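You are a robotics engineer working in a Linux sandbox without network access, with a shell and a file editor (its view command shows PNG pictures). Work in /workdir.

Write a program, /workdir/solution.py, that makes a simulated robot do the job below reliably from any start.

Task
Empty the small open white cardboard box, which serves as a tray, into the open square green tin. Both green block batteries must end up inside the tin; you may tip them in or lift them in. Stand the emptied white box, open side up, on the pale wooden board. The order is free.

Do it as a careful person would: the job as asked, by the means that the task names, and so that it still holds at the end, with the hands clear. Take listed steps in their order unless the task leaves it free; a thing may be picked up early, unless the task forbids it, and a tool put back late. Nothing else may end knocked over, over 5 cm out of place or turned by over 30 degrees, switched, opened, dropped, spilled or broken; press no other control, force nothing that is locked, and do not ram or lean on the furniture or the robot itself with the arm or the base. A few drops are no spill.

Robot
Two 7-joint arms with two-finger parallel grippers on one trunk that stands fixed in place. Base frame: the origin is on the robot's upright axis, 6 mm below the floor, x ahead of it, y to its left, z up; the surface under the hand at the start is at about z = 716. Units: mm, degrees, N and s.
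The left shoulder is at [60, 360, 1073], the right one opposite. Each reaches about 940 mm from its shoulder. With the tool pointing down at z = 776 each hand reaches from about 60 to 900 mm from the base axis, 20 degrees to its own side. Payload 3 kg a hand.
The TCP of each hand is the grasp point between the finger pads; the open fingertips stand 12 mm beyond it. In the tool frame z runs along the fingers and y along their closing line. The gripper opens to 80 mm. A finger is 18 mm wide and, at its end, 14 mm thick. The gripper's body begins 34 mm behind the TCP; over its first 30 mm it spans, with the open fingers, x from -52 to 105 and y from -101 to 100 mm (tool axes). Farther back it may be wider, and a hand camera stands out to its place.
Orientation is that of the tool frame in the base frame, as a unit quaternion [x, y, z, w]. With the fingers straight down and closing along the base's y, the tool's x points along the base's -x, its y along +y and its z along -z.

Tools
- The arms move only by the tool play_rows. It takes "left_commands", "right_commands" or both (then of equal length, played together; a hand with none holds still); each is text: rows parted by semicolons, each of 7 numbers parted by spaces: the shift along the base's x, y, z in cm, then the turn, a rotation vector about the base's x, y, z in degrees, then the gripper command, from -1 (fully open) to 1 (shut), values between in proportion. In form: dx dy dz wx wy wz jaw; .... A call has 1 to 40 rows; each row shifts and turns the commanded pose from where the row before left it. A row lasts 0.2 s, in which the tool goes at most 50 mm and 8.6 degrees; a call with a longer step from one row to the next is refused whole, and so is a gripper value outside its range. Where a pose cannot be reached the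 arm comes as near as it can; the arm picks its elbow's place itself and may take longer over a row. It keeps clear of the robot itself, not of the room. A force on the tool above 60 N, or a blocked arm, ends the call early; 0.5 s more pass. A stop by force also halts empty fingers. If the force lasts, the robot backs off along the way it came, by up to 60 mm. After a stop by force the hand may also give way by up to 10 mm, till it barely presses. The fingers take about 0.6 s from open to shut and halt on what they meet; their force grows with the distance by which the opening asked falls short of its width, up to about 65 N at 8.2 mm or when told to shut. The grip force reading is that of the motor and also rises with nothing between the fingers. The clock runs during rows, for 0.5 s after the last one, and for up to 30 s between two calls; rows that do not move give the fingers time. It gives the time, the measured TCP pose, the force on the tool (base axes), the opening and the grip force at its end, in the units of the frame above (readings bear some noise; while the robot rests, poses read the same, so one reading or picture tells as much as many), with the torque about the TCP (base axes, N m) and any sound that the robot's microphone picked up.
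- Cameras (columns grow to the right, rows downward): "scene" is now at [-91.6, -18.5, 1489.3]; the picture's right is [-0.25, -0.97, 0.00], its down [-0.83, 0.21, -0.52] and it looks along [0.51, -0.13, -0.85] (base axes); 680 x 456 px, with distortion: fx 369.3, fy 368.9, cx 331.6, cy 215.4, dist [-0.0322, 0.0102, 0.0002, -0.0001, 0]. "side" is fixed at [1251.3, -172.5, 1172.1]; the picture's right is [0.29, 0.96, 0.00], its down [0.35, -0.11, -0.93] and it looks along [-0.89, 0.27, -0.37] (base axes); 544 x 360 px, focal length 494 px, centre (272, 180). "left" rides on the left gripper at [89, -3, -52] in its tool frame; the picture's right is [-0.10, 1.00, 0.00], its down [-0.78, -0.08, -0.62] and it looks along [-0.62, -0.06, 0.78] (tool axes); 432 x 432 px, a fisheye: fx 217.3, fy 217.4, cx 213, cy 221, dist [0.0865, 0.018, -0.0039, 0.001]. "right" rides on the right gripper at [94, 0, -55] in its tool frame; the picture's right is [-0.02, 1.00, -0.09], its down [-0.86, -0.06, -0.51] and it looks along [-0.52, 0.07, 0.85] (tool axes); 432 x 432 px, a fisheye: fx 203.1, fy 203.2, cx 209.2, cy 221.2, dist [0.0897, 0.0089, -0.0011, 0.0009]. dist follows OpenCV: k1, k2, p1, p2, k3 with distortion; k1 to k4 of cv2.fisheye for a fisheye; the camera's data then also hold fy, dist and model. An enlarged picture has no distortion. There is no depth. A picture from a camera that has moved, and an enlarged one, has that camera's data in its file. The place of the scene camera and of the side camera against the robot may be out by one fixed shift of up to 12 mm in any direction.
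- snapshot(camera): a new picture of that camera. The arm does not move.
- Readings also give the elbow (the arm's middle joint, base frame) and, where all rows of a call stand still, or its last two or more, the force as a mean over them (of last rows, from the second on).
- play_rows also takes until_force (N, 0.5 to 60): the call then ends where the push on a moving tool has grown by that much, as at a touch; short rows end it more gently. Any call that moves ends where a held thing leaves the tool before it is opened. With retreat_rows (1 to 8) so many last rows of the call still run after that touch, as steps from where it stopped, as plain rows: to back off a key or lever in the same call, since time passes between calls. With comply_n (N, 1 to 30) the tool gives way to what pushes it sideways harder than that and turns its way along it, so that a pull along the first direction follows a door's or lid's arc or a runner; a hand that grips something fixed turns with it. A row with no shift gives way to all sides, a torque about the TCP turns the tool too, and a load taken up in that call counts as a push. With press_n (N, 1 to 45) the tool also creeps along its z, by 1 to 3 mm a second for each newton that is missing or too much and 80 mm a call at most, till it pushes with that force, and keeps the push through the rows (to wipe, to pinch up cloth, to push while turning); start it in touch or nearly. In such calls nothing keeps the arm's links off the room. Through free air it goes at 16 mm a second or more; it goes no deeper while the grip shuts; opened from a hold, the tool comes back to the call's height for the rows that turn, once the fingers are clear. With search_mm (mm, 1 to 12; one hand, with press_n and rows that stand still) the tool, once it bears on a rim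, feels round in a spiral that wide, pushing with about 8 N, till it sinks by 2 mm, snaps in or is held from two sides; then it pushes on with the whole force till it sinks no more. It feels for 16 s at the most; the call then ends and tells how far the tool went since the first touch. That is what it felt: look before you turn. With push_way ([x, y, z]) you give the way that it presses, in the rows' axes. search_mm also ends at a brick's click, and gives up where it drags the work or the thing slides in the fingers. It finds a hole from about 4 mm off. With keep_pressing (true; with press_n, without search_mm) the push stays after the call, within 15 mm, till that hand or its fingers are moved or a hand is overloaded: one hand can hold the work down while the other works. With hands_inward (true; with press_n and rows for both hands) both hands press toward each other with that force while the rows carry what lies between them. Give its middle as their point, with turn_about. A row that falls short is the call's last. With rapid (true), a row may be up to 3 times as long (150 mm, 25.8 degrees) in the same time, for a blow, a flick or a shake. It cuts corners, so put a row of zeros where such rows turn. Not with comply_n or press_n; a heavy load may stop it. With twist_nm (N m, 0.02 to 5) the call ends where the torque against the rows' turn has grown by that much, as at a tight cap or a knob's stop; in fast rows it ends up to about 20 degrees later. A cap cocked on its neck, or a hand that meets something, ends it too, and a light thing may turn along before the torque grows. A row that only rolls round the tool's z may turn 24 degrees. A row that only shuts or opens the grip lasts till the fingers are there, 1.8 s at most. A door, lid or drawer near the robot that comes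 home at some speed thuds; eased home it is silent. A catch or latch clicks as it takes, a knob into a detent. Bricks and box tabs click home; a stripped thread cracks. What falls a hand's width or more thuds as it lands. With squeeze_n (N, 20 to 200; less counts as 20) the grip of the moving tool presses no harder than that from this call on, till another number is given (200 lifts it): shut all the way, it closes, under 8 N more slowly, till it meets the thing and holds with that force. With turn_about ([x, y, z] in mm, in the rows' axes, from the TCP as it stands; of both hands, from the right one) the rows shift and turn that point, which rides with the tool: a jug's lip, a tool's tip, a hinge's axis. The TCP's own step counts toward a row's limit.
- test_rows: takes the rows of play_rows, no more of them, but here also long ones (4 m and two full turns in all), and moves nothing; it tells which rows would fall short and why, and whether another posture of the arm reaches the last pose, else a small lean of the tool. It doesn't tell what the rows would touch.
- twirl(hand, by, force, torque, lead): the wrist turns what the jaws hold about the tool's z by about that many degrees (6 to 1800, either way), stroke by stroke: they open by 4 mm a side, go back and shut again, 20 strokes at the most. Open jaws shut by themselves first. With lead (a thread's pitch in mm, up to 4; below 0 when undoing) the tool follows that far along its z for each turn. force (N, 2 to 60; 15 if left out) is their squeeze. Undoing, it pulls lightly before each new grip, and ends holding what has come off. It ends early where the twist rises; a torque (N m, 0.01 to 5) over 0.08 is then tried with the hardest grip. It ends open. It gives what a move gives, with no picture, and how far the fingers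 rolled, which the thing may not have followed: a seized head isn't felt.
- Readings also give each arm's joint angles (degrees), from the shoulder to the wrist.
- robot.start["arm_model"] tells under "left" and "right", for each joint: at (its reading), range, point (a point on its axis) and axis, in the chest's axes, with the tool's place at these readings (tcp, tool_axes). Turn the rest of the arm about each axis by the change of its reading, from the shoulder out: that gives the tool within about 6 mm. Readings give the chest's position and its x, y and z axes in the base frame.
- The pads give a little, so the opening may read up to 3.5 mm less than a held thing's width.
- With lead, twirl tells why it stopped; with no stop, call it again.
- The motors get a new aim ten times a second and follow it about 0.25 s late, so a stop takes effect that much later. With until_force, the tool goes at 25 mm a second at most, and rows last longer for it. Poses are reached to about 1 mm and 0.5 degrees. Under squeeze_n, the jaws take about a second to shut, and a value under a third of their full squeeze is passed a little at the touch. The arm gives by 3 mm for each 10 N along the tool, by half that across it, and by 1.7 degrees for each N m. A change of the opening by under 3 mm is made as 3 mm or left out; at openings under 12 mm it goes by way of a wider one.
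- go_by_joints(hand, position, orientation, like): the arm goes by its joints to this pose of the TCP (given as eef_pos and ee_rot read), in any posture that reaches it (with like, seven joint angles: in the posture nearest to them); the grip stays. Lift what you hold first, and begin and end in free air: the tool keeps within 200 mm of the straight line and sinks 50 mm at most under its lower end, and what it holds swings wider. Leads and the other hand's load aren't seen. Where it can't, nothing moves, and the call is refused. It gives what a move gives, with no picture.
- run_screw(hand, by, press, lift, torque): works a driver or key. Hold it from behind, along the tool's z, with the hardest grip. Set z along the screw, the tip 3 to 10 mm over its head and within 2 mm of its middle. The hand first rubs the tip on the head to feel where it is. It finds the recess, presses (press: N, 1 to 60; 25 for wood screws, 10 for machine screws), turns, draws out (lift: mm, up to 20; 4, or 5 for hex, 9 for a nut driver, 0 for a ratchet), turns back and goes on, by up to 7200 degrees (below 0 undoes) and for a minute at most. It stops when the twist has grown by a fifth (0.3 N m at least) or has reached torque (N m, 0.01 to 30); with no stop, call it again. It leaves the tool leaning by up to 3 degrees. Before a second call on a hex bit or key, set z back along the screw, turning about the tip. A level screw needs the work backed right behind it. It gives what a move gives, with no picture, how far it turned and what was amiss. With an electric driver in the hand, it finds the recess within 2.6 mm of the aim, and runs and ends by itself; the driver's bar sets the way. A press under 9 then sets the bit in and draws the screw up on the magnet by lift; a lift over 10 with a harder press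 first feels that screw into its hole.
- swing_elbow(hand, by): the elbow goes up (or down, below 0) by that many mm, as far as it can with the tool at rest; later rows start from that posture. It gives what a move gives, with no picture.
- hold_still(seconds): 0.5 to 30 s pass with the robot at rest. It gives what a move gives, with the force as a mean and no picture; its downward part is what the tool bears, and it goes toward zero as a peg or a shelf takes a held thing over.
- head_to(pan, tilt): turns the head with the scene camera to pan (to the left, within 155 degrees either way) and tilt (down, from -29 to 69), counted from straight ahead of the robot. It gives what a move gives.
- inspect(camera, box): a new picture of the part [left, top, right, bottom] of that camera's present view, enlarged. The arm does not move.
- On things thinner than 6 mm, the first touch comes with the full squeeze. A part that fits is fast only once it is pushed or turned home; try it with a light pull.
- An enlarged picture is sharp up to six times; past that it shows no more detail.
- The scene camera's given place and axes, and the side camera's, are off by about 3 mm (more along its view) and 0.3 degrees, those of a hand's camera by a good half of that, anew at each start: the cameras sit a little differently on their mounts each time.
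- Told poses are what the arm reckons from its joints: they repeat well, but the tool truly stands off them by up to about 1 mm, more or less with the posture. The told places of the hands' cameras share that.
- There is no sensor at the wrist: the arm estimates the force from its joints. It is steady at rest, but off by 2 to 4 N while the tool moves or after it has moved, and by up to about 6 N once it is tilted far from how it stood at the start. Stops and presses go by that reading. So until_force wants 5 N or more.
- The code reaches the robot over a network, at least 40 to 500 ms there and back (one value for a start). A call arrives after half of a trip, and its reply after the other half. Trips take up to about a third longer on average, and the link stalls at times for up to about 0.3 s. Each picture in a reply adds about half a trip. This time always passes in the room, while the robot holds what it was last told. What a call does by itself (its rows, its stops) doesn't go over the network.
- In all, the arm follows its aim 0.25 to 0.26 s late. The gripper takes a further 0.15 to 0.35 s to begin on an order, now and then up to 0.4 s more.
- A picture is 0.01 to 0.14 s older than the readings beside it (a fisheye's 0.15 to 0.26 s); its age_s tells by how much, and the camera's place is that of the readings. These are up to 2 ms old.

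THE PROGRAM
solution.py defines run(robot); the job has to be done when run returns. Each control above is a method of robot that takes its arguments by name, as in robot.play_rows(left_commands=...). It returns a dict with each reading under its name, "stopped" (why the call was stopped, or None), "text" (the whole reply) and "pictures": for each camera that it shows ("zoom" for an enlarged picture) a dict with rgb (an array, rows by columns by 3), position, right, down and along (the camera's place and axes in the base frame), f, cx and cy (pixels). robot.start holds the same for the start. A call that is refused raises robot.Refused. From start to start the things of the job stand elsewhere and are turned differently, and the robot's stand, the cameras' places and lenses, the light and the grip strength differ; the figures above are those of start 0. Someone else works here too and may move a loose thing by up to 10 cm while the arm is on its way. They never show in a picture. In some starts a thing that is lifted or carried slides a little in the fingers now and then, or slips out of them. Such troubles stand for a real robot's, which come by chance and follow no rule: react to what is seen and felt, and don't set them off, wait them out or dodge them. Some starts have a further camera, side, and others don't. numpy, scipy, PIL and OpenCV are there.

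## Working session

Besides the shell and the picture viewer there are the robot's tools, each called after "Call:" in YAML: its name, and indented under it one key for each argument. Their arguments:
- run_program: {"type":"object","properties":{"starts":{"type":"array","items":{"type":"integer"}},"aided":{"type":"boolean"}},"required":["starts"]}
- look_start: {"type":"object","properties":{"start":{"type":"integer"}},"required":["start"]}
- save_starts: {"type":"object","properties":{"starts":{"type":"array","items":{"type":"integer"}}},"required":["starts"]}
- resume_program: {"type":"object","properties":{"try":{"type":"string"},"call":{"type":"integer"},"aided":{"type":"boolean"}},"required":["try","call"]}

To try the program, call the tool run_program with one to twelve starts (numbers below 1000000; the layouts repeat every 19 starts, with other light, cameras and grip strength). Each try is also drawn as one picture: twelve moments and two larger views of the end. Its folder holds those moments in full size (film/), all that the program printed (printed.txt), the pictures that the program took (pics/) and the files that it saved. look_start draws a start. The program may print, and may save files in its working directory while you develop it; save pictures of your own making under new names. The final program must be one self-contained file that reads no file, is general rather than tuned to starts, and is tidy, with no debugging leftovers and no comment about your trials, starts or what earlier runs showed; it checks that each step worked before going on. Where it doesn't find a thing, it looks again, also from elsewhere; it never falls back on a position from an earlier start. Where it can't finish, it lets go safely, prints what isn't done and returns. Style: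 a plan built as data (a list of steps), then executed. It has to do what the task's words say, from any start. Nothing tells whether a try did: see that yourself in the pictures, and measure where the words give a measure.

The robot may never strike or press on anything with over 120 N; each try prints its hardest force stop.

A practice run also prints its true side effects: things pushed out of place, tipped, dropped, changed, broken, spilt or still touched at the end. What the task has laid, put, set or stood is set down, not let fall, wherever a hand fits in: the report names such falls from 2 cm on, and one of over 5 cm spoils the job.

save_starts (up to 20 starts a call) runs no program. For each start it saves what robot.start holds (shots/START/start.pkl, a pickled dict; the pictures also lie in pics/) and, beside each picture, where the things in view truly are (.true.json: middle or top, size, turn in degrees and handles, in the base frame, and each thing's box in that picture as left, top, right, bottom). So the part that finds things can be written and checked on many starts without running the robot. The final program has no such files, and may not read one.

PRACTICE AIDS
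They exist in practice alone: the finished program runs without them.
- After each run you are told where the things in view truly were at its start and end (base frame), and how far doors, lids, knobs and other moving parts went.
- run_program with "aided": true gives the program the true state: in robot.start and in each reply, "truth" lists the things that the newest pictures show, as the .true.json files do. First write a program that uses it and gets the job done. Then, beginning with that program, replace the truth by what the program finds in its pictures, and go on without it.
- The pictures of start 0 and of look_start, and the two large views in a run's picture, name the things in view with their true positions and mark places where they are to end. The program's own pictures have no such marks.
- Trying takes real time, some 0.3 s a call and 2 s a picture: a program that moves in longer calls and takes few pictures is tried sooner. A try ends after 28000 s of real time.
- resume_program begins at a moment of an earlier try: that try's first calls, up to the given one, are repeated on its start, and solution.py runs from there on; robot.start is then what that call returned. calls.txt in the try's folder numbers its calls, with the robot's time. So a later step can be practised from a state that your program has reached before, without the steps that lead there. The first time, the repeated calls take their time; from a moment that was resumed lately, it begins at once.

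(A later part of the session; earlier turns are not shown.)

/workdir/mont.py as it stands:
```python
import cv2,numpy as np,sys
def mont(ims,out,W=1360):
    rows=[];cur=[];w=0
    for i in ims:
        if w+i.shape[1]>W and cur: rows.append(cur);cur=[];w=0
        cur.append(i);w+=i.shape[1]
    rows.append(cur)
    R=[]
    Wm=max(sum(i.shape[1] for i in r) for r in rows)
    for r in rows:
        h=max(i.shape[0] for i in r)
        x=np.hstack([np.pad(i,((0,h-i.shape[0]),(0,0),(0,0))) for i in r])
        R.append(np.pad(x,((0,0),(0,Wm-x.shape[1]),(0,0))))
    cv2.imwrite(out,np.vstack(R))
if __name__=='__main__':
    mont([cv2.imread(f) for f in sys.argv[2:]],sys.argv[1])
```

Call:
run_program:
  starts: [0]
  aided: true

```text
start 0: the program ran to its end; ended at 19 s after 14 calls; force stops 0; side effects: none; picture: runs/004_start0/film.png
truly, at the start (base frame, mm): block battery middle [773.0, 184.0, 742.0], turned -128.0 degrees; biscuit tin middle [595.0, 43.0, 739.0], turned -121.0 degrees; block battery middle [741.0, 143.0, 742.0], turned -128.0 degrees; inner box middle [757.0, 164.0, 745.0], turned -128.0 degrees; pine board top top [521.0, -182.0, 734.0], turned -38.0 degrees; pine board middle [521.0, -182.0, 725.0], turned -38.0 degrees; glass plate middle [719.0, -169.0, 719.0], turned -159.0 degrees; granite tile middle [760.0, -400.0, 724.0], turned -93.0 degrees; biscuit tin lid middle [886.0, -254.0, 722.0], turned -132.0 degrees; sound meter middle [870.0, -18.0, 728.0], turned -64.0 degrees
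truly, at the end (base frame, mm): block battery middle [773.0, 184.0, 742.0], turned -128.0 degrees; biscuit tin middle [595.0, 43.0, 739.0], turned -121.0 degrees; block battery middle [741.0, 143.0, 742.0], turned -128.0 degrees; inner box middle [757.0, 164.0, 745.0], turned -128.0 degrees; pine board top top [521.0, -182.0, 734.0], turned -38.0 degrees; pine board middle [521.0, -182.0, 725.0], turned -38.0 degrees; glass plate middle [719.0, -169.0, 719.0], turned -159.0 degrees; sound meter middle [870.0, -18.0, 728.0], turned -64.0 degrees; granite tile middle [760.0, -400.0, 724.0], turned -93.0 degrees; biscuit tin lid middle [886.0, -254.0, 722.0], turned -132.0 degrees
want [600. 100. 950.] [600.1, 100.7, 950.9] None
want [600. 100. 950.] [599.5, 98.8, 950.1] None
want [600. 100. 950.] [601.1, 100.0, 949.6] None
[601.1, 100.2, 949.8]
[601.0, 100.2, 949.7]
want [600. 100. 950.] [599.4, 100.1, 949.5] None
want [600. 100. 950.] [599.4, 100.3, 949.7] None
want [600. 100. 950.] [600.2, 100.1, 950.0] None
[600.1, 100.1, 950.0]
[600.1, 100.1, 950.0]
```

```bash
cd /workdir; python3 -c "
import pickle,cv2,numpy as np,glob
from mont import mont
from scipy.spatial.transform import Rotation as Rot
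f=glob.glob('runs/004*/**/hand.pkl',recursive=True);print(f)
o=pickle.load(open(f[0],'rb'))
ims=[]
for k,(c,p,q) in enumerate(o):
    if k%2: continue
    R=Rot.from_quat(q).as_matrix(); ax=R[:,1] if k<2 else R[:,0]
    s=2.8
    a,b=np.meshgrid(np.arange(680)/s-120,np.arange(450)/s-135)
    P=np.array(p)+a[...,None]*ax+b[...,None]*R[:,2]-c['position']
    u=c['cx']+c['f']*(P@c['right'])/(P@c['along']);v=c['cy']+c['f']*(P@c['down'])/(P@c['along'])
    im=cv2.remap(c['rgb'][:,:,::-1].copy(),u.astype('f'),v.astype('f'),1)
    for x in range(-120,121,10):
        for z in range(-130,30,10): cv2.circle(im,(int((x+120)*s),int((z+135)*s)),2 if x%50==0 and z%50==0 else 1,(0,0,255),-1)
    ims.append(im)
mont(ims,'pics/a.png')
"
```

```text
['runs/004_start0/hand.pkl']
```

View /workdir/pics/a.png

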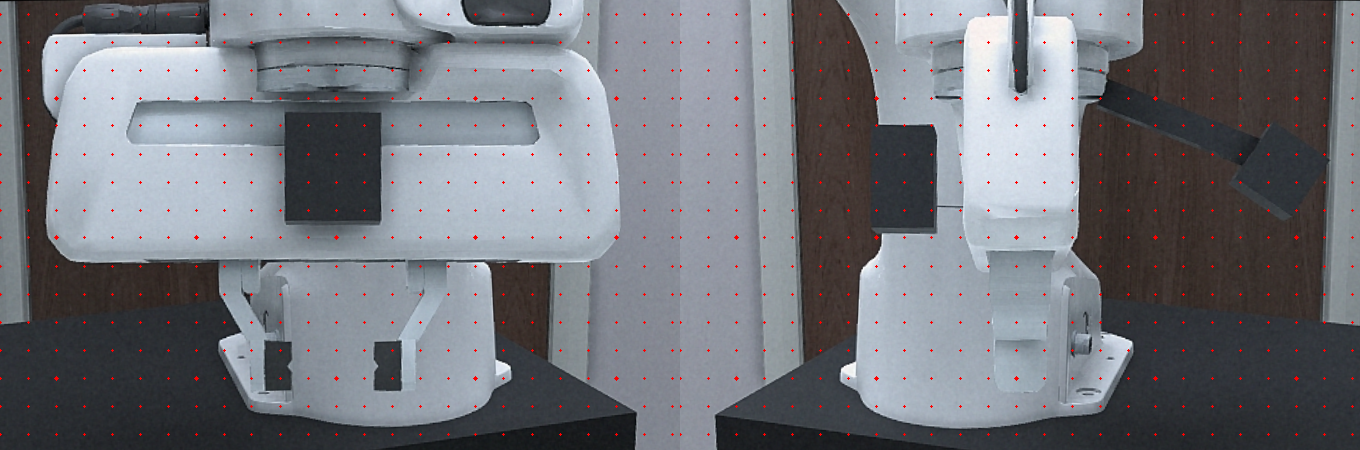

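```bash
cd /workdir; mkdir -p exp; cat > exp/base.py <<'E'
import numpy as np, pickle, time
from scipy.spatial.transform import Rotation as Rot
LOG=open('log.txt','w')
def log(*a): print(*a,file=LOG,flush=True)
def F(p=(0,0,0),x=0,y=0,z=0):
    T=np.eye(4); T[:3,:3]=Rot.from_euler('xyz',[x,y,z],degrees=True).as_matrix(); T[:3,3]=p; return T
DOWN=np.diag([-1.,1,-1,1])
inv=np.linalg.inv
class Bot:
    def __init__(s,robot): s.robot=robot; s.r=robot.start
    def pose(s,h):
        T=np.eye(4); T[:3,:3]=Rot.from_quat(s.r[h+'_ee_rot']).as_matrix(); T[:3,3]=s.r[h+'_eef_pos']; return T
    def rows(s,h,poses,opening,step,turn):
        out=[];A=s.pose(h)
        for B in poses:
            d=B[:3,3]-A[:3,3]; w=np.degrees(Rot.from_matrix(B[:3,:3]@A[:3,:3].T).as_rotvec())
            n=max(1,int(np.ceil(max(np.linalg.norm(d)/step,np.linalg.norm(w)/turn))))
            out+=[' '.join('%.4f'%v for v in [*(d/n/10),*(w/n),1-opening/40])]*n; A=B
        return out
    def test(s,h,poses): return s.robot.test_rows(**{h+'_commands':';'.join(s.rows(h,poses,0,1000,90))})['text']
    def go(s,h,poses,opening,step=35,turn=7,tag='',**k):
        R=s.rows(h,poses,opening,step,turn)
        for i in range(0,len(R),40):
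            s.r=r=s.robot.play_rows(**{h+'_commands':';'.join(R[i:i+40])},**k)
            if r['stopped']: break
        extra={k:v for k,v in r.items() if not k.startswith(('left_','right_','chest','head','clock','text','truth','pictures','stopped')) and 'allow' not in k}
        log(tag,'t',r['clock'],'err',np.round(np.array(r[h+'_eef_pos'])-poses[-1][:3,3]),'open',r[h+'_opening'],r[h+'_grasp_force'],'F',r[h+'_wrist_force'],'q',np.round(r[h+'_joint angles']),r['stopped'],extra)
        log('      ',s.tr())
        return r
    def things(s,n):
        t=s.r['truth']; t=t['things'] if isinstance(t,dict) else t
        return [x for x in t if x['name']==n]
    def tr(s): return ' | '.join('%s %s y%d t%d'%(n[-5:],[int(v) for v in x['centre']],x['yaw'],x['tilt']) for n in('inner box','block battery','biscuit tin','pine board') for x in s.things(n))
E
cat > exp/tip.py <<'E'
def run(robot):
    b=Bot(robot); h='left'
    log(b.tr())
    b.go('right',[F((380,-480,1100))@DOWN],80,tag='park')
    def box():
        t=b.things('inner box')[0]; return F((*t['centre'][:2],t['foot_top_z'][0]),z=t['yaw']%180),t['size']
    for attempt in range(4):
        for k in range(2):
            B,(L,W,H)=box()
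            G=F((-L/2+25,W/2-1,H-9),y=-20)@DOWN
            b.go(h,[F((0,0,50))@B@G],20,tag='hover')
        b.go(h,[B@G],20,step=10,tag='down',until_force=10)
        if np.abs(box()[0]-B).max()>3: b.go(h,[F((0,0,50))@B@G],20,tag='back'); continue
        b.go(h,[b.pose(h)]*2,0,tag='shut')
        if b.go(h,[F((0,0,80))@B@G],0,step=10,tag='lift')['stopped']: b.go(h,[F((0,0,50))@b.pose(h)],20,tag='lost');continue
        t=b.things('biscuit tin')[0]; S=t['size'][0]; top=t['foot_top_z'][1]
        def pour(phi,dz): return F((*t['centre'][:2],top+dz),z=70)@F((-5,0,0),y=phi)@F((-L/2,0,-H))@G
        seq=[(0,H+20),(30,H*.87+15),(60,H*.5+12),(90,10),(100,5),(105,2),(110,0),(115,0),(120,0),(125,10),(130,25),(135,45)]
        log(b.test(h,[pour(*a) for a in seq]))
        bad=False
        for a in seq:
            if b.go(h,[pour(*a)]*2,0,step=20,turn=5,tag='pour%d'%a[0])['stopped']: bad=True;break
        if not bad: bad=b.go(h,[pour(*a) for a in [(120,30),(90,15),(60,H*.5+15),(30,H*.87+15),(0,H+20)]],0,step=20,turn=7,tag='unpour')['stopped']
        if not bad:
            t=b.things('pine board')[0]
            P=F((*t['centre'][:2],t['foot_top_z'][1]),z=20)
            bad=b.go(h,[F((0,0,50))@P@G],0,step=20,tag='carry')['stopped']
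        if bad:
            b.go(h,[b.pose(h)],0,tag='lost'); return
        b.go(h,[F((0,0,-5))@P@G],0,step=5,tag='set',until_force=6)
        b.go(h,[b.pose(h)]*2,20,tag='open')
        b.go(h,[F((0,0,100))@P@G],20,step=20,tag='up')
        return
E
cat exp/base.py exp/tip.py > solution.py
```

```text
(no output)
```

Call:
run_program:
  starts: [0,1]
  aided: true

```text
start 0: the program ran to its end; ended at 53 s after 24 calls; force stops 0; side effects: none; picture: runs/005_start0/film.png
truly, at the start (base frame, mm): block battery middle [773.0, 184.0, 742.0], turned -128.0 degrees; biscuit tin middle [595.0, 43.0, 739.0], turned -121.0 degrees; block battery middle [741.0, 143.0, 742.0], turned -128.0 degrees; inner box middle [757.0, 164.0, 745.0], turned -128.0 degrees; pine board top top [521.0, -182.0, 734.0], turned -38.0 degrees; pine board middle [521.0, -182.0, 725.0], turned -38.0 degrees; glass plate middle [719.0, -169.0, 719.0], turned -159.0 degrees; granite tile middle [760.0, -400.0, 724.0], turned -93.0 degrees; biscuit tin lid middle [886.0, -254.0, 722.0], turned -132.0 degrees; sound meter middle [870.0, -18.0, 728.0], turned -64.0 degrees
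truly, at the end (base frame, mm): block battery middle [606.0, 94.0, 727.0], turned 133.0 degrees; biscuit tin middle [608.0, 67.0, 739.0], turned -124.0 degrees; block battery middle [601.0, 125.0, 732.0], turned 95.0 degrees; inner box middle [520.0, -181.0, 764.0], turned -160.0 degrees; pine board top top [521.0, -182.0, 734.0], turned -38.0 degrees; pine board middle [521.0, -182.0, 725.0], turned -38.0 degrees; glass plate middle [719.0, -169.0, 719.0], turned -159.0 degrees; speaker carton middle [490.0, -798.0, 948.0], turned -123.0 degrees; granite tile middle [760.0, -400.0, 724.0], turned -93.0 degrees; sound meter middle [870.0, -18.0, 728.0], turned -64.0 degrees

start 1: the program ran to its end; ended at 45 s after 24 calls; force stops 0; side effects: none; picture: runs/005_start1/film.png
truly, at the start (base frame, mm): block battery middle [763.0, 159.0, 839.0], turned -135.0 degrees; biscuit tin middle [597.0, 10.0, 839.0], turned 43.0 degrees; block battery middle [721.0, 117.0, 839.0], turned -135.0 degrees; inner box middle [742.0, 138.0, 843.0], turned -135.0 degrees; pine board top top [405.0, -207.0, 830.0], turned -32.0 degrees; glass plate middle [639.0, -222.0, 813.0], turned -130.0 degrees; pine board middle [405.0, -207.0, 820.0], turned -32.0 degrees; sound meter middle [839.0, -69.0, 823.0], turned -68.0 degrees
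truly, at the end (base frame, mm): block battery middle [630.0, -6.0, 823.0], turned 31.0 degrees; biscuit tin middle [599.0, 15.0, 839.0], turned 43.0 degrees; block battery middle [593.0, 62.0, 823.0], turned 167.0 degrees; inner box middle [406.0, -207.0, 864.0], turned -160.0 degrees; pine board top top [405.0, -207.0, 830.0], turned -32.0 degrees; pine board middle [405.0, -207.0, 820.0], turned -32.0 degrees; glass plate middle [639.0, -222.0, 813.0], turned -130.0 degrees; granite tile middle [645.0, -547.0, 818.0], turned -146.0 degrees
```

```bash
cd /workdir; cat runs/005_start0/log.txt
```

```text
r box [757, 164, 745] y-128 t0 | ttery [773, 184, 742] y-128 t0 | ttery [741, 143, 742] y-128 t0 | t tin [595, 43, 739] y-121 t0 | board [521, -182, 725] y-38 t0
park t 3.0 err [-1. -1.  1.] open 80.0 0.1 F [1.4, -0.3, 0.7] q [ -4. -40. -15. 150. -10.  70. -12.] None {}
       r box [757, 164, 745] y-128 t0 | ttery [773, 184, 742] y-128 t0 | ttery [741, 143, 742] y-128 t0 | t tin [595, 43, 739] y-121 t0
hover t 6.0 err [-1. -1. -0.] open 19.6 0.0 F [1.5, -0.5, -2.4] q [ 27.  41.  -8. 101. -25.  36.  94.] None {}
       r box [757, 164, 745] y-128 t0 | ttery [773, 184, 742] y-128 t0 | ttery [741, 143, 742] y-128 t0 | t tin [595, 43, 739] y-121 t0 | board [521, -182, 725] y-38 t0
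hover t 7.1 err [ 0.  0. -0.] open 19.6 0.1 F [1.2, -1.7, -1.3] q [ 26.  41.  -7. 101. -25.  35.  93.] None {}
       r box [757, 164, 745] y-128 t0 | ttery [773, 184, 742] y-128 t0 | ttery [741, 143, 742] y-128 t0 | t tin [595, 43, 739] y-121 t0 | board [521, -182, 725] y-38 t0
down t 10.1 err [1. 1. 0.] open 19.6 0.0 F [0.1, -0.3, -2.1] q [ 27.  47.  -8.  98. -26.  32.  95.] None {}
       r box [757, 164, 745] y-128 t0 | ttery [773, 184, 742] y-128 t0 | ttery [741, 143, 742] y-128 t0 | t tin [595, 43, 739] y-121 t0 | board [521, -182, 725] y-38 t0
shut t 11.6 err [0. 0. 0.] open 2.2 66.0 F [0.3, -0.5, -2.1] q [ 27.  47.  -8.  98. -26.  32.  95.] None {}
       r box [757, 164, 745] y-128 t0 | ttery [773, 184, 742] y-128 t0 | ttery [741, 143, 742] y-128 t0 | t tin [595, 43, 739] y-121 t0 | board [521, -182, 725] y-38 t0
lift t 14.2 err [-0.  0.  0.] open 2.2 65.0 F [2.9, -0.3, -4.9] q [ 27.  37.  -8. 102. -24.  38.  92.] None {}
       r box [756, 164, 825] y-128 t0 | ttery [772, 184, 822] y-128 t0 | ttery [740, 143, 822] y-128 t0 | t tin [595, 43, 739] y-121 t0 | board [521, -182, 725] y-38 t0
every row is in reach
pour0 t 18.6 err [ 0.  0. -0.] open 2.2 64.6 F [0.6, -1.5, -2.6] q [ 68.  38. -25. 106.  -4.  48. 118.] None {}
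       r box [572, -19, 809] y-110 t0 | ttery [582, 6, 806] y-110 t0 | ttery [563, -43, 807] y-110 t0 | t tin [595, 43, 739] y-121 t0 | board [521, -182, 725] y-38 t0
pour30 t 21.1 err [ 0.  0. -0.] open 2.2 65.1 F [1.0, -2.7, -4.4] q [ 51.  27. -13. 115.  26.  38.  90.] None {}
       r box [569, -25, 831] y-109 t30 | ttery [581, 11, 805] y-109 t30 | ttery [576, -10, 818] y-109 t30 | t tin [595, 43, 739] y-121 t0 | board [521, -182, 725] y-38 t0
pour60 t 23.4 err [-0. -0.  0.] open 2.2 64.7 F [0.8, -3.8, -4.9] q [ 30.  25.  -1. 117.  59.  48.  54.] None {}
       r box [572, -15, 840] y-110 t60 | ttery [578, 4, 799] y-110 t60 | ttery [576, -9, 820] y-110 t60 | t tin [595, 43, 739] y-121 t0 | board [521, -182, 725] y-38 t0
pour90 t 25.8 err [-0.  0.  0.] open 2.2 65.1 F [3.0, -1.0, -4.2] q [ 13.  35.   3. 112.  74.  75.  34.] None {}
       r box [581, 9, 831] y45 t90 | ttery [579, 7, 786] y44 t90 | ttery [581, 6, 810] y43 t90 | t tin [595, 43, 739] y-121 t0 | board [521, -182, 725] y-38 t0
pour100 t 27.3 err [0. 1. 0.] open 2.2 65.0 F [0.6, -2.9, -7.8] q [  8.  40.   4. 109.  76.  84.  31.] None {}
       r box [586, 20, 830] y68 t100 | ttery [581, 11, 786] y68 t100 | ttery [585, 15, 810] y68 t100 | t tin [595, 43, 739] y-121 t0 | board [521, -182, 725] y-38 t0
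pour105 t 28.8 err [ 0. -1. -0.] open 2.8 64.6 F [1.9, -2.7, -4.5] q [  6.  44.   5. 107.  76.  88.  29.] None {}
       r box [588, 24, 829] y71 t105 | ttery [606, 76, 744] y169 t87 | ttery [599, 117, 732] y84 t90 | t tin [606, 61, 739] y-123 t0 | board [521, -182, 725] y-38 t0
pour110 t 30.1 err [-1.  0.  0.] open 2.8 65.0 F [2.9, 0.1, -4.1] q [  4.  47.   5. 104.  77.  93.  29.] None {}
       r box [589, 30, 828] y69 t110 | ttery [606, 94, 727] y133 t90 | ttery [601, 125, 732] y95 t90 | t tin [608, 67, 739] y-124 t0 | board [521, -182, 725] y-38 t0
pour115 t 31.6 err [ 1.  0. -1.] open 2.8 64.6 F [4.0, -2.5, -4.8] q [  1.  51.   6. 102.  77.  97.  28.] None {}
       r box [592, 36, 828] y70 t115 | ttery [606, 94, 727] y133 t90 | ttery [601, 125, 732] y95 t90 | t tin [608, 67, 739] y-124 t0 | board [521, -182, 725] y-38 t0
pour120 t 32.9 err [-0. -0.  0.] open 2.8 65.0 F [4.4, -1.9, -3.5] q [ -1.  54.   7.  99.  78. 102.  28.] None {}
       r box [593, 41, 828] y70 t120 | ttery [606, 94, 727] y133 t90 | ttery [601, 125, 732] y95 t90 | t tin [608, 67, 739] y-124 t0 | board [521, -182, 725] y-38 t0
pour125 t 34.3 err [0. 0. 0.] open 2.8 65.3 F [2.2, -2.2, -4.8] q [ -1.  56.   7.  98.  79. 106.  28.] None {}
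       r box [596, 47, 838] y70 t125 | ttery [606, 94, 727] y133 t90 | ttery [601, 125, 732] y95 t90 | t tin [608, 67, 739] y-124 t0 | board [521, -182, 725] y-38 t0
pour130 t 35.8 err [-0. -0. -0.] open 2.8 64.8 F [2.9, -2.3, -5.4] q [ -3.  58.   8.  96.  80. 110.  29.] None {}
       r box [598, 52, 851] y70 t130 | ttery [606, 94, 727] y133 t90 | ttery [601, 125, 732] y95 t90 | t tin [608, 67, 739] y-124 t0 | board [521, -182, 725] y-38 t0
pour135 t 37.2 err [-0.  0.  0.] open 2.8 65.0 F [3.8, -2.6, -4.6] q [ -5.  59.  10.  96.  80. 114.  30.] None {}
       r box [600, 58, 870] y70 t135 | ttery [606, 94, 727] y133 t90 | ttery [601, 125, 732] y95 t90 | t tin [608, 67, 739] y-124 t0 | board [521, -182, 725] y-38 t0
unpour t 42.8 err [-0.  1.  0.] open 2.8 65.7 F [0.1, -0.8, -1.2] q [ 74.  40. -32. 106.   3.  48. 115.] None {}
       r box [571, -18, 810] y-110 t0 | ttery [606, 94, 727] y133 t90 | ttery [601, 125, 732] y95 t90 | t tin [608, 67, 739] y-124 t0 | board [521, -182, 725] y-38 t0
carry t 45.3 err [-0. -1. -1.] open 2.8 65.0 F [1.5, -0.8, -1.4] q [ 78.  40. -26. 104.  -6.  34.  84.] None {}
       r box [520, -183, 812] y-160 t0 | ttery [606, 94, 727] y133 t90 | ttery [601, 125, 732] y95 t90 | t tin [608, 67, 739] y-124 t0 | board [521, -182, 725] y-38 t0
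set t 48.7 err [ 1. -1.  6.] open 2.8 65.0 F [0.2, -0.8, 0.8] q [ 77.  46. -24. 103.  -5.  30.  84.] stopped in row 11 (left hand): the force on the tool changed by as much as was asked; the commanded pose now lies on the row's line, as far along as the tool got {}
       r box [521, -183, 764] y-160 t0 | ttery [606, 94, 727] y133 t90 | ttery [601, 125, 732] y95 t90 | t tin [608, 67, 739] y-124 t0 | board [521, -182, 725] y-38 t0
open t 50.4 err [-1.  1. -0.] open 19.8 0.1 F [0.6, -2.5, -0.4] q [ 77.  46. -24. 103.  -5.  30.  84.] None {}
       r box [520, -181, 764] y-160 t0 | ttery [606, 94, 727] y133 t90 | ttery [601, 125, 732] y95 t90 | t tin [608, 67, 739] y-124 t0 | board [521, -182, 725] y-38 t0
up t 52.4 err [-0.  0.  0.] open 19.8 0.0 F [1.0, -3.9, -4.3] q [ 79.  34. -26. 105.  -7.  39.  82.] None {}
       r box [520, -181, 764] y-160 t0 | ttery [606, 94, 727] y133 t90 | ttery [601, 125, 732] y95 t90 | t tin [608, 67, 739] y-124 t0 | board [521, -182, 725] y-38 t0
```

Call:
run_program:
  starts: [2,3,4,5,6,7,8,9,10,11,12,13]
  aided: true

```text
start 2: the program ran to its end; ended at 47 s after 24 calls; force stops 0; side effects: none; picture: runs/006_start2/film.png
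truly, at the start (base frame, mm): block battery middle [807.0, 170.0, 733.0], turned -130.0 degrees; biscuit tin middle [554.0, -6.0, 732.0], turned -31.0 degrees; block battery middle [773.0, 129.0, 733.0], turned -130.0 degrees; inner box middle [790.0, 149.0, 736.0], turned -130.0 degrees; pine board top top [537.0, -200.0, 725.0], turned -35.0 degrees; pine board middle [537.0, -200.0, 716.0], turned -35.0 degrees; glass plate middle [771.0, -134.0, 711.0], turned -140.0 degrees; biscuit tin lid middle [912.0, -271.0, 713.0], turned -71.0 degrees; granite tile middle [776.0, -427.0, 714.0], turned -118.0 degrees; sound meter middle [938.0, -25.0, 719.0], turned -62.0 degrees
truly, at the end (base frame, mm): block battery middle [578.0, 38.0, 719.0], turned 164.0 degrees; biscuit tin middle [562.0, 8.0, 732.0], turned -31.0 degrees; block battery middle [548.0, 44.0, 732.0], turned 162.0 degrees; inner box middle [537.0, -200.0, 755.0], turned -160.0 degrees; pine board top top [537.0, -200.0, 725.0], turned -35.0 degrees; pine board middle [537.0, -200.0, 716.0], turned -35.0 degrees; glass plate middle [771.0, -134.0, 711.0], turned -140.0 degrees; speaker carton middle [495.0, -809.0, 942.0], turned -125.0 degrees; granite tile middle [776.0, -427.0, 714.0], turned -118.0 degrees

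start 3: the program ran to its end; ended at 51 s after 24 calls; force stops 0; side effects: tin was pushed out of place; picture: runs/006_start3/film.png
truly, at the start (base frame, mm): block battery middle [806.0, 243.0, 830.0], turned -131.0 degrees; biscuit tin middle [652.0, 122.0, 830.0], turned 45.0 degrees; block battery middle [767.0, 199.0, 830.0], turned -131.0 degrees; inner box middle [787.0, 221.0, 834.0], turned -131.0 degrees; pine board top top [481.0, -159.0, 822.0], turned -42.0 degrees; pine board middle [481.0, -159.0, 811.0], turned -42.0 degrees; glass plate middle [734.0, -128.0, 805.0], turned -165.0 degrees
truly, at the end (base frame, mm): block battery middle [666.0, 168.0, 831.0], turned 68.0 degrees; biscuit tin middle [677.0, 176.0, 830.0], turned 36.0 degrees; block battery middle [672.0, 208.0, 815.0], turned -86.0 degrees; inner box middle [482.0, -158.0, 855.0], turned -160.0 degrees; pine board top top [481.0, -160.0, 822.0], turned -42.0 degrees; pine board middle [481.0, -160.0, 811.0], turned -42.0 degrees; glass plate middle [734.0, -128.0, 805.0], turned -165.0 degrees; speaker carton middle [428.0, -837.0, 1061.0], turned -127.0 degrees; granite tile middle [755.0, -368.0, 809.0], turned -109.0 degrees
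truly, parts that move: sound meter power button slides from 0 (shut) to 1 (open) mm: -0 at the start, -0 to -0 on the way, -0 at the end; sound meter hold button slides from 0 (shut) to 1 (open) mm: -0 at the start, -0 to -0 on the way, -0 at the end

start 4: the program ran to its end; ended at 45 s after 24 calls; force stops 0; side effects: none; picture: runs/006_start4/film.png
truly, at the start (base frame, mm): block battery middle [793.0, 61.0, 756.0], turned -141.0 degrees; biscuit tin middle [583.0, -26.0, 753.0], turned 0.0 degrees; block battery middle [751.0, 28.0, 756.0], turned -141.0 degrees; inner box middle [772.0, 44.0, 759.0], turned -141.0 degrees; pine board top top [449.0, -238.0, 748.0], turned -35.0 degrees; glass plate middle [654.0, -239.0, 733.0], turned -109.0 degrees; pine board middle [449.0, -238.0, 739.0], turned -35.0 degrees; biscuit tin lid middle [795.0, -396.0, 736.0], turned -150.0 degrees; sound meter hold button middle [880.0, -189.0, 755.0], slid to -0.0 (shut 0.0, open 1.0); sound meter power button middle [885.0, -167.0, 755.0], slid to -0.0 (shut 0.0, open 1.0); sound meter middle [910.0, -184.0, 742.0], turned -103.0 degrees; granite tile middle [616.0, -515.0, 737.0], turned -166.0 degrees
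truly, at the end (base frame, mm): block battery middle [592.0, 25.0, 745.0], turned 68.0 degrees; biscuit tin middle [589.0, 6.0, 753.0], turned 6.0 degrees; block battery middle [628.0, 23.0, 741.0], turned 180.0 degrees; inner box middle [450.0, -237.0, 779.0], turned -160.0 degrees; pine board top top [449.0, -238.0, 748.0], turned -35.0 degrees; pine board middle [449.0, -238.0, 739.0], turned -35.0 degrees; glass plate middle [654.0, -239.0, 733.0], turned -109.0 degrees; granite tile middle [616.0, -515.0, 737.0], turned -166.0 degrees; speaker carton middle [282.0, -854.0, 970.0], turned -136.0 degrees
truly, parts that move: sound meter hold button slides from 0 (shut) to 1 (open) mm: -0 at the start, -0 to -0 on the way, -0 at the end; sound meter power button slides from 0 (shut) to 1 (open) mm: -0 at the start, -0 to -0 on the way, -0 at the end

start 5: the program ran to its end; ended at 49 s after 24 calls; force stops 0; side effects: none; picture: runs/006_start5/film.png
truly, at the start (base frame, mm): block battery middle [835.0, 217.0, 842.0], turned -129.0 degrees; biscuit tin middle [551.0, 9.0, 840.0], turned 131.0 degrees; block battery middle [797.0, 170.0, 842.0], turned -129.0 degrees; inner box middle [816.0, 193.0, 845.0], turned -129.0 degrees; pine board top top [515.0, -198.0, 833.0], turned -24.0 degrees; pine board middle [515.0, -198.0, 822.0], turned -24.0 degrees
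truly, at the end (base frame, mm): block battery middle [583.0, 108.0, 830.0], turned -106.0 degrees; biscuit tin middle [588.0, 35.0, 840.0], turned 128.0 degrees; block battery middle [638.0, 48.0, 825.0], turned 26.0 degrees; inner box middle [517.0, -197.0, 867.0], turned -160.0 degrees; pine board top top [515.0, -198.0, 833.0], turned -24.0 degrees; pine board middle [515.0, -198.0, 822.0], turned -24.0 degrees; glass plate middle [835.0, -135.0, 816.0], turned -119.0 degrees; speaker carton middle [491.0, -914.0, 1080.0], turned -124.0 degrees
truly, parts that move: sound meter hold button slides from 0 (shut) to 2 (open) mm: -0 at the start, -0 to -0 on the way, -0 at the end; sound meter power button slides from 0 (shut) to 2 (open) mm: -0 at the start, -0 to -0 on the way, -0 at the end

start 6: the program ran to its end; ended at 47 s after 24 calls; force stops 0; side effects: none; picture: runs/006_start6/film.png
truly, at the start (base frame, mm): block battery middle [849.0, 133.0, 769.0], turned -134.0 degrees; biscuit tin middle [729.0, -55.0, 769.0], turned -139.0 degrees; block battery middle [811.0, 94.0, 769.0], turned -134.0 degrees; inner box middle [830.0, 113.0, 773.0], turned -134.0 degrees; pine board top top [541.0, -227.0, 761.0], turned -54.0 degrees; pine board middle [541.0, -227.0, 752.0], turned -54.0 degrees; glass plate middle [805.0, -201.0, 746.0], turned -138.0 degrees
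truly, at the end (base frame, mm): block battery middle [768.0, -61.0, 755.0], turned -120.0 degrees; biscuit tin middle [730.0, -55.0, 769.0], turned -140.0 degrees; block battery middle [723.0, -9.0, 759.0], turned -126.0 degrees; inner box middle [542.0, -226.0, 792.0], turned -160.0 degrees; pine board top top [541.0, -227.0, 761.0], turned -54.0 degrees; pine board middle [541.0, -227.0, 752.0], turned -54.0 degrees; glass plate middle [805.0, -201.0, 746.0], turned -138.0 degrees; speaker carton middle [453.0, -851.0, 979.0], turned -129.0 degrees
truly, parts that move: sound meter power button slides from 0 (shut) to 1 (open) mm: -0 at the start, -0 to -0 on the way, -0 at the end; sound meter hold button slides from 0 (shut) to 1 (open) mm: -0 at the start, -0 to -0 on the way, -0 at the end

start 7: the program ran to its end; ended at 47 s after 24 calls; force stops 0; side effects: wood block tipped; wood block on the floor; wood block was pushed out of place; tin was pushed out of place; picture: runs/006_start7/film.png
truly, at the start (base frame, mm): block battery middle [756.0, 152.0, 728.0], turned -132.0 degrees; biscuit tin middle [581.0, -45.0, 728.0], turned -136.0 degrees; block battery middle [721.0, 113.0, 728.0], turned -132.0 degrees; inner box middle [739.0, 132.0, 731.0], turned -132.0 degrees; pine board top top [459.0, -186.0, 721.0], turned -37.0 degrees; glass plate middle [714.0, -160.0, 706.0], turned -128.0 degrees; pine board middle [459.0, -186.0, 711.0], turned -37.0 degrees; biscuit tin lid middle [842.0, -294.0, 709.0], turned -165.0 degrees; granite tile middle [710.0, -446.0, 709.0], turned -143.0 degrees; sound meter hold button middle [883.0, -122.0, 727.0], slid to -0.0 (shut 0.0, open 1.0); sound meter power button middle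 [899.0, -106.0, 727.0], slid to -0.0 (shut 0.0, open 1.0); sound meter middle [910.0, -133.0, 715.0], turned -136.0 degrees; spray bottle trigger middle [891.0, -557.0, 906.0], turned to -0.0 degrees (shut 0.0, open 20.0)
truly, at the end (base frame, mm): block battery middle [655.0, -89.0, 714.0], turned -139.0 degrees; biscuit tin middle [472.0, -361.0, 19.0], turned 151.0 degrees; block battery middle [568.0, -28.0, 710.0], turned 15.0 degrees; inner box middle [353.0, -305.0, 731.0], turned -160.0 degrees; pine board top top [253.0, -426.0, -7.0], turned -45.0 degrees; speaker carton middle [404.0, -807.0, 938.0], turned -127.0 degrees; speaker carton middle [426.0, -842.0, 1333.0], turned -132.0 degrees; glass plate middle [714.0, -160.0, 706.0], turned -128.0 degrees; speaker carton middle [497.0, -873.0, 938.0], turned -133.0 degrees; granite tile middle [710.0, -446.0, 709.0], turned -143.0 degrees
truly, parts that move: sound meter hold button slides from 0 (shut) to 1 (open) mm: -0 at the start, -0 to -0 on the way, -0 at the end; sound meter power button slides from 0 (shut) to 1 (open) mm: -0 at the start, -0 to -0 on the way, -0 at the end; spray bottle trigger turns from 0 (shut) to 20 (open) degrees: -0 at the start, -0 to -0 on the way, -0 at the end

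start 8: the program ran to its end; ended at 46 s after 24 calls; force stops 0; side effects: none; picture: runs/006_start8/film.png
truly, at the start (base frame, mm): block battery middle [753.0, 156.0, 733.0], turned -135.0 degrees; biscuit tin middle [588.0, 7.0, 731.0], turned -95.0 degrees; block battery middle [716.0, 119.0, 733.0], turned -135.0 degrees; inner box middle [734.0, 137.0, 736.0], turned -135.0 degrees; pine board top top [435.0, -191.0, 725.0], turned -45.0 degrees; spray bottle trigger middle [796.0, -517.0, 915.0], turned to -0.0 degrees (shut 0.0, open 20.0); glass plate middle [655.0, -171.0, 710.0], turned -168.0 degrees; pine board middle [435.0, -191.0, 715.0], turned -45.0 degrees; granite tile middle [651.0, -447.0, 713.0], turned -159.0 degrees; biscuit tin lid middle [812.0, -301.0, 713.0], turned -128.0 degrees; sound meter hold button middle [804.0, -61.0, 732.0], slid to -0.0 (shut 0.0, open 1.0); sound meter middle [818.0, -87.0, 719.0], turned -172.0 degrees; sound meter power button middle [826.0, -58.0, 732.0], slid to -0.0 (shut 0.0, open 1.0)
truly, at the end (base frame, mm): block battery middle [548.0, 32.0, 718.0], turned -89.0 degrees; biscuit tin middle [588.0, 9.0, 731.0], turned -95.0 degrees; block battery middle [616.0, -2.0, 722.0], turned 133.0 degrees; inner box middle [434.0, -191.0, 754.0], turned -160.0 degrees; pine board top top [435.0, -191.0, 725.0], turned -45.0 degrees; pine board middle [435.0, -191.0, 715.0], turned -45.0 degrees; glass plate middle [655.0, -171.0, 710.0], turned -168.0 degrees; speaker carton middle [359.0, -794.0, 937.0], turned -130.0 degrees; granite tile middle [651.0, -447.0, 713.0], turned -159.0 degrees; speaker carton middle [449.0, -865.0, 937.0], turned -136.0 degrees
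truly, parts that move: spray bottle trigger turns from 0 (shut) to 20 (open) degrees: -0 at the start, -0 to -0 on the way, -0 at the end; sound meter hold button slides from 0 (shut) to 1 (open) mm: -0 at the start, -0 to -0 on the way, -0 at the end; sound meter power button slides from 0 (shut) to 1 (open) mm: -0 at the start, -0 to -0 on the way, -0 at the end

start 9: the program ran to its end; ended at 55 s after 24 calls; force stops 0; side effects: none; picture: runs/006_start9/film.png
truly, at the start (base frame, mm): block battery middle [852.0, 80.0, 839.0], turned -140.0 degrees; biscuit tin middle [542.0, -62.0, 835.0], turned -144.0 degrees; block battery middle [806.0, 42.0, 839.0], turned -140.0 degrees; inner box middle [829.0, 61.0, 843.0], turned -140.0 degrees; pine board top top [467.0, -285.0, 830.0], turned -68.0 degrees; glass plate middle [699.0, -287.0, 813.0], turned -161.0 degrees; pine board middle [467.0, -285.0, 820.0], turned -68.0 degrees; biscuit tin lid middle [874.0, -438.0, 816.0], turned -122.0 degrees; sound meter middle [989.0, -207.0, 823.0], turned -95.0 degrees
truly, at the end (base frame, mm): block battery middle [595.0, -36.0, 827.0], turned 95.0 degrees; biscuit tin middle [548.0, -35.0, 835.0], turned -146.0 degrees; block battery middle [532.0, 5.0, 822.0], turned 138.0 degrees; inner box middle [467.0, -285.0, 864.0], turned -160.0 degrees; pine board top top [467.0, -285.0, 830.0], turned -68.0 degrees; pine board middle [467.0, -285.0, 820.0], turned -68.0 degrees; glass plate middle [699.0, -287.0, 813.0], turned -161.0 degrees

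start 10: the program ran to its end; ended at 49 s after 24 calls; force stops 0; side effects: none; picture: runs/006_start10/film.png
truly, at the start (base frame, mm): block battery middle [798.0, 152.0, 830.0], turned -134.0 degrees; biscuit tin middle [565.0, 10.0, 830.0], turned 63.0 degrees; block battery middle [757.0, 110.0, 830.0], turned -134.0 degrees; inner box middle [778.0, 131.0, 834.0], turned -134.0 degrees; pine board top top [457.0, -223.0, 822.0], turned -60.0 degrees; pine board middle [457.0, -223.0, 811.0], turned -60.0 degrees; glass plate middle [682.0, -189.0, 805.0], turned -154.0 degrees; sound meter hold button middle [844.0, -119.0, 829.0], slid to -0.0 (shut 0.0, open 1.0)
truly, at the end (base frame, mm): block battery middle [565.0, 68.0, 831.0], turned 30.0 degrees; biscuit tin middle [567.0, 13.0, 830.0], turned 62.0 degrees; block battery middle [578.0, 27.0, 815.0], turned -98.0 degrees; inner box middle [456.0, -222.0, 855.0], turned -160.0 degrees; pine board top top [457.0, -223.0, 822.0], turned -60.0 degrees; pine board middle [457.0, -223.0, 811.0], turned -60.0 degrees; glass plate middle [682.0, -189.0, 805.0], turned -154.0 degrees; speaker carton middle [370.0, -913.0, 1060.0], turned -129.0 degrees
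truly, parts that move: sound meter hold button slides from 0 (shut) to 1 (open) mm: -0 at the start, -0 to -0 on the way, -0 at the end; sound meter power button slides from 0 (shut) to 1 (open) mm: -0 at the start, -0 to -0 on the way, -0 at the end

start 11: the program ran to its end; ended at 47 s after 24 calls; force stops 0; side effects: none; picture: runs/006_start11/film.png
truly, at the start (base frame, mm): block battery middle [792.0, 65.0, 732.0], turned -140.0 degrees; biscuit tin middle [693.0, -82.0, 730.0], turned -52.0 degrees; block battery middle [752.0, 31.0, 732.0], turned -140.0 degrees; inner box middle [772.0, 48.0, 735.0], turned -140.0 degrees; pine board top top [469.0, -241.0, 724.0], turned -45.0 degrees; pine board middle [469.0, -241.0, 715.0], turned -45.0 degrees; glass plate middle [693.0, -266.0, 710.0], turned -148.0 degrees; sound meter hold button middle [841.0, -221.0, 731.0], slid to -0.0 (shut 0.0, open 1.0); sound meter power button middle [849.0, -200.0, 731.0], slid to -0.0 (shut 0.0, open 1.0); biscuit tin lid middle [810.0, -383.0, 712.0], turned -147.0 degrees
truly, at the end (base frame, mm): block battery middle [715.0, -94.0, 718.0], turned -101.0 degrees; biscuit tin middle [704.0, -64.0, 730.0], turned -60.0 degrees; block battery middle [697.0, -9.0, 722.0], turned 77.0 degrees; inner box middle [469.0, -240.0, 754.0], turned -160.0 degrees; pine board top top [469.0, -241.0, 724.0], turned -45.0 degrees; pine board middle [469.0, -241.0, 715.0], turned -45.0 degrees; glass plate middle [693.0, -266.0, 710.0], turned -148.0 degrees; speaker carton middle [317.0, -845.0, 936.0], turned -135.0 degrees; granite tile middle [648.0, -519.0, 713.0], turned 163.0 degrees; sound meter hold button middle [841.0, -221.0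, 731.0], slid to -0.0 (shut 0.0, open 1.0); biscuit tin lid middle [810.0, -383.0, 712.0], turned -147.0 degrees
truly, parts that move: sound meter hold button slides from 0 (shut) to 1 (open) mm: -0 at the start, -0 to -0 on the way, -0 at the end; sound meter power button slides from 0 (shut) to 1 (open) mm: -0 at the start, -0 to -0 on the way, -0 at the end

start 12: the program ran to its end; ended at 51 s after 24 calls; force stops 0; side effects: none; picture: runs/006_start12/film.png
truly, at the start (base frame, mm): block battery middle [827.0, 249.0, 825.0], turned -129.0 degrees; biscuit tin middle [636.0, -7.0, 821.0], turned -37.0 degrees; block battery middle [790.0, 203.0, 825.0], turned -129.0 degrees; inner box middle [809.0, 226.0, 829.0], turned -129.0 degrees; pine board top top [527.0, -173.0, 816.0], turned -46.0 degrees; pine board middle [527.0, -173.0, 806.0], turned -46.0 degrees; glass plate middle [778.0, -137.0, 800.0], turned -153.0 degrees; sound meter middle [910.0, -1.0, 810.0], turned -54.0 degrees
truly, at the end (base frame, mm): block battery middle [592.0, 4.0, 809.0], turned 101.0 degrees; biscuit tin middle [634.0, -4.0, 821.0], turned -36.0 degrees; block battery middle [639.0, 58.0, 813.0], turned -41.0 degrees; inner box middle [526.0, -172.0, 850.0], turned -160.0 degrees; pine board top top [527.0, -173.0, 817.0], turned -46.0 degrees; pine board middle [527.0, -173.0, 806.0], turned -46.0 degrees; glass plate middle [778.0, -137.0, 800.0], turned -153.0 degrees; speaker carton middle [496.0, -855.0, 1059.0], turned -124.0 degrees

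start 13: the program ran to its end; ended at 45 s after 24 calls; force stops 0; side effects: none; picture: runs/006_start13/film.png
truly, at the start (base frame, mm): block battery middle [794.0, 109.0, 734.0], turned -139.0 degrees; biscuit tin middle [562.0, -33.0, 734.0], turned -66.0 degrees; block battery middle [754.0, 75.0, 734.0], turned -139.0 degrees; inner box middle [774.0, 92.0, 737.0], turned -139.0 degrees; pine board top top [470.0, -215.0, 726.0], turned -56.0 degrees; pine board middle [470.0, -215.0, 717.0], turned -56.0 degrees; glass plate middle [697.0, -181.0, 711.0], turned -141.0 degrees; biscuit tin lid middle [820.0, -357.0, 714.0], turned -166.0 degrees; granite tile middle [674.0, -480.0, 715.0], turned 179.0 degrees
truly, at the end (base frame, mm): block battery middle [574.0, 4.0, 724.0], turned 52.0 degrees; biscuit tin middle [575.0, -3.0, 734.0], turned -68.0 degrees; block battery middle [595.0, 45.0, 724.0], turned -129.0 degrees; inner box middle [470.0, -215.0, 756.0], turned -160.0 degrees; pine board top top [470.0, -215.0, 726.0], turned -56.0 degrees; pine board middle [470.0, -215.0, 717.0], turned -56.0 degrees; glass plate middle [697.0, -181.0, 711.0], turned -141.0 degrees; speaker carton middle [327.0, -804.0, 937.0], turned -134.0 degrees; granite tile middle [674.0, -480.0, 715.0], turned 179.0 degrees; speaker carton middle [344.0, -842.0, 1334.0], turned -139.0 degrees; speaker carton middle [412.0, -882.0, 937.0], turned -140.0 degrees
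```

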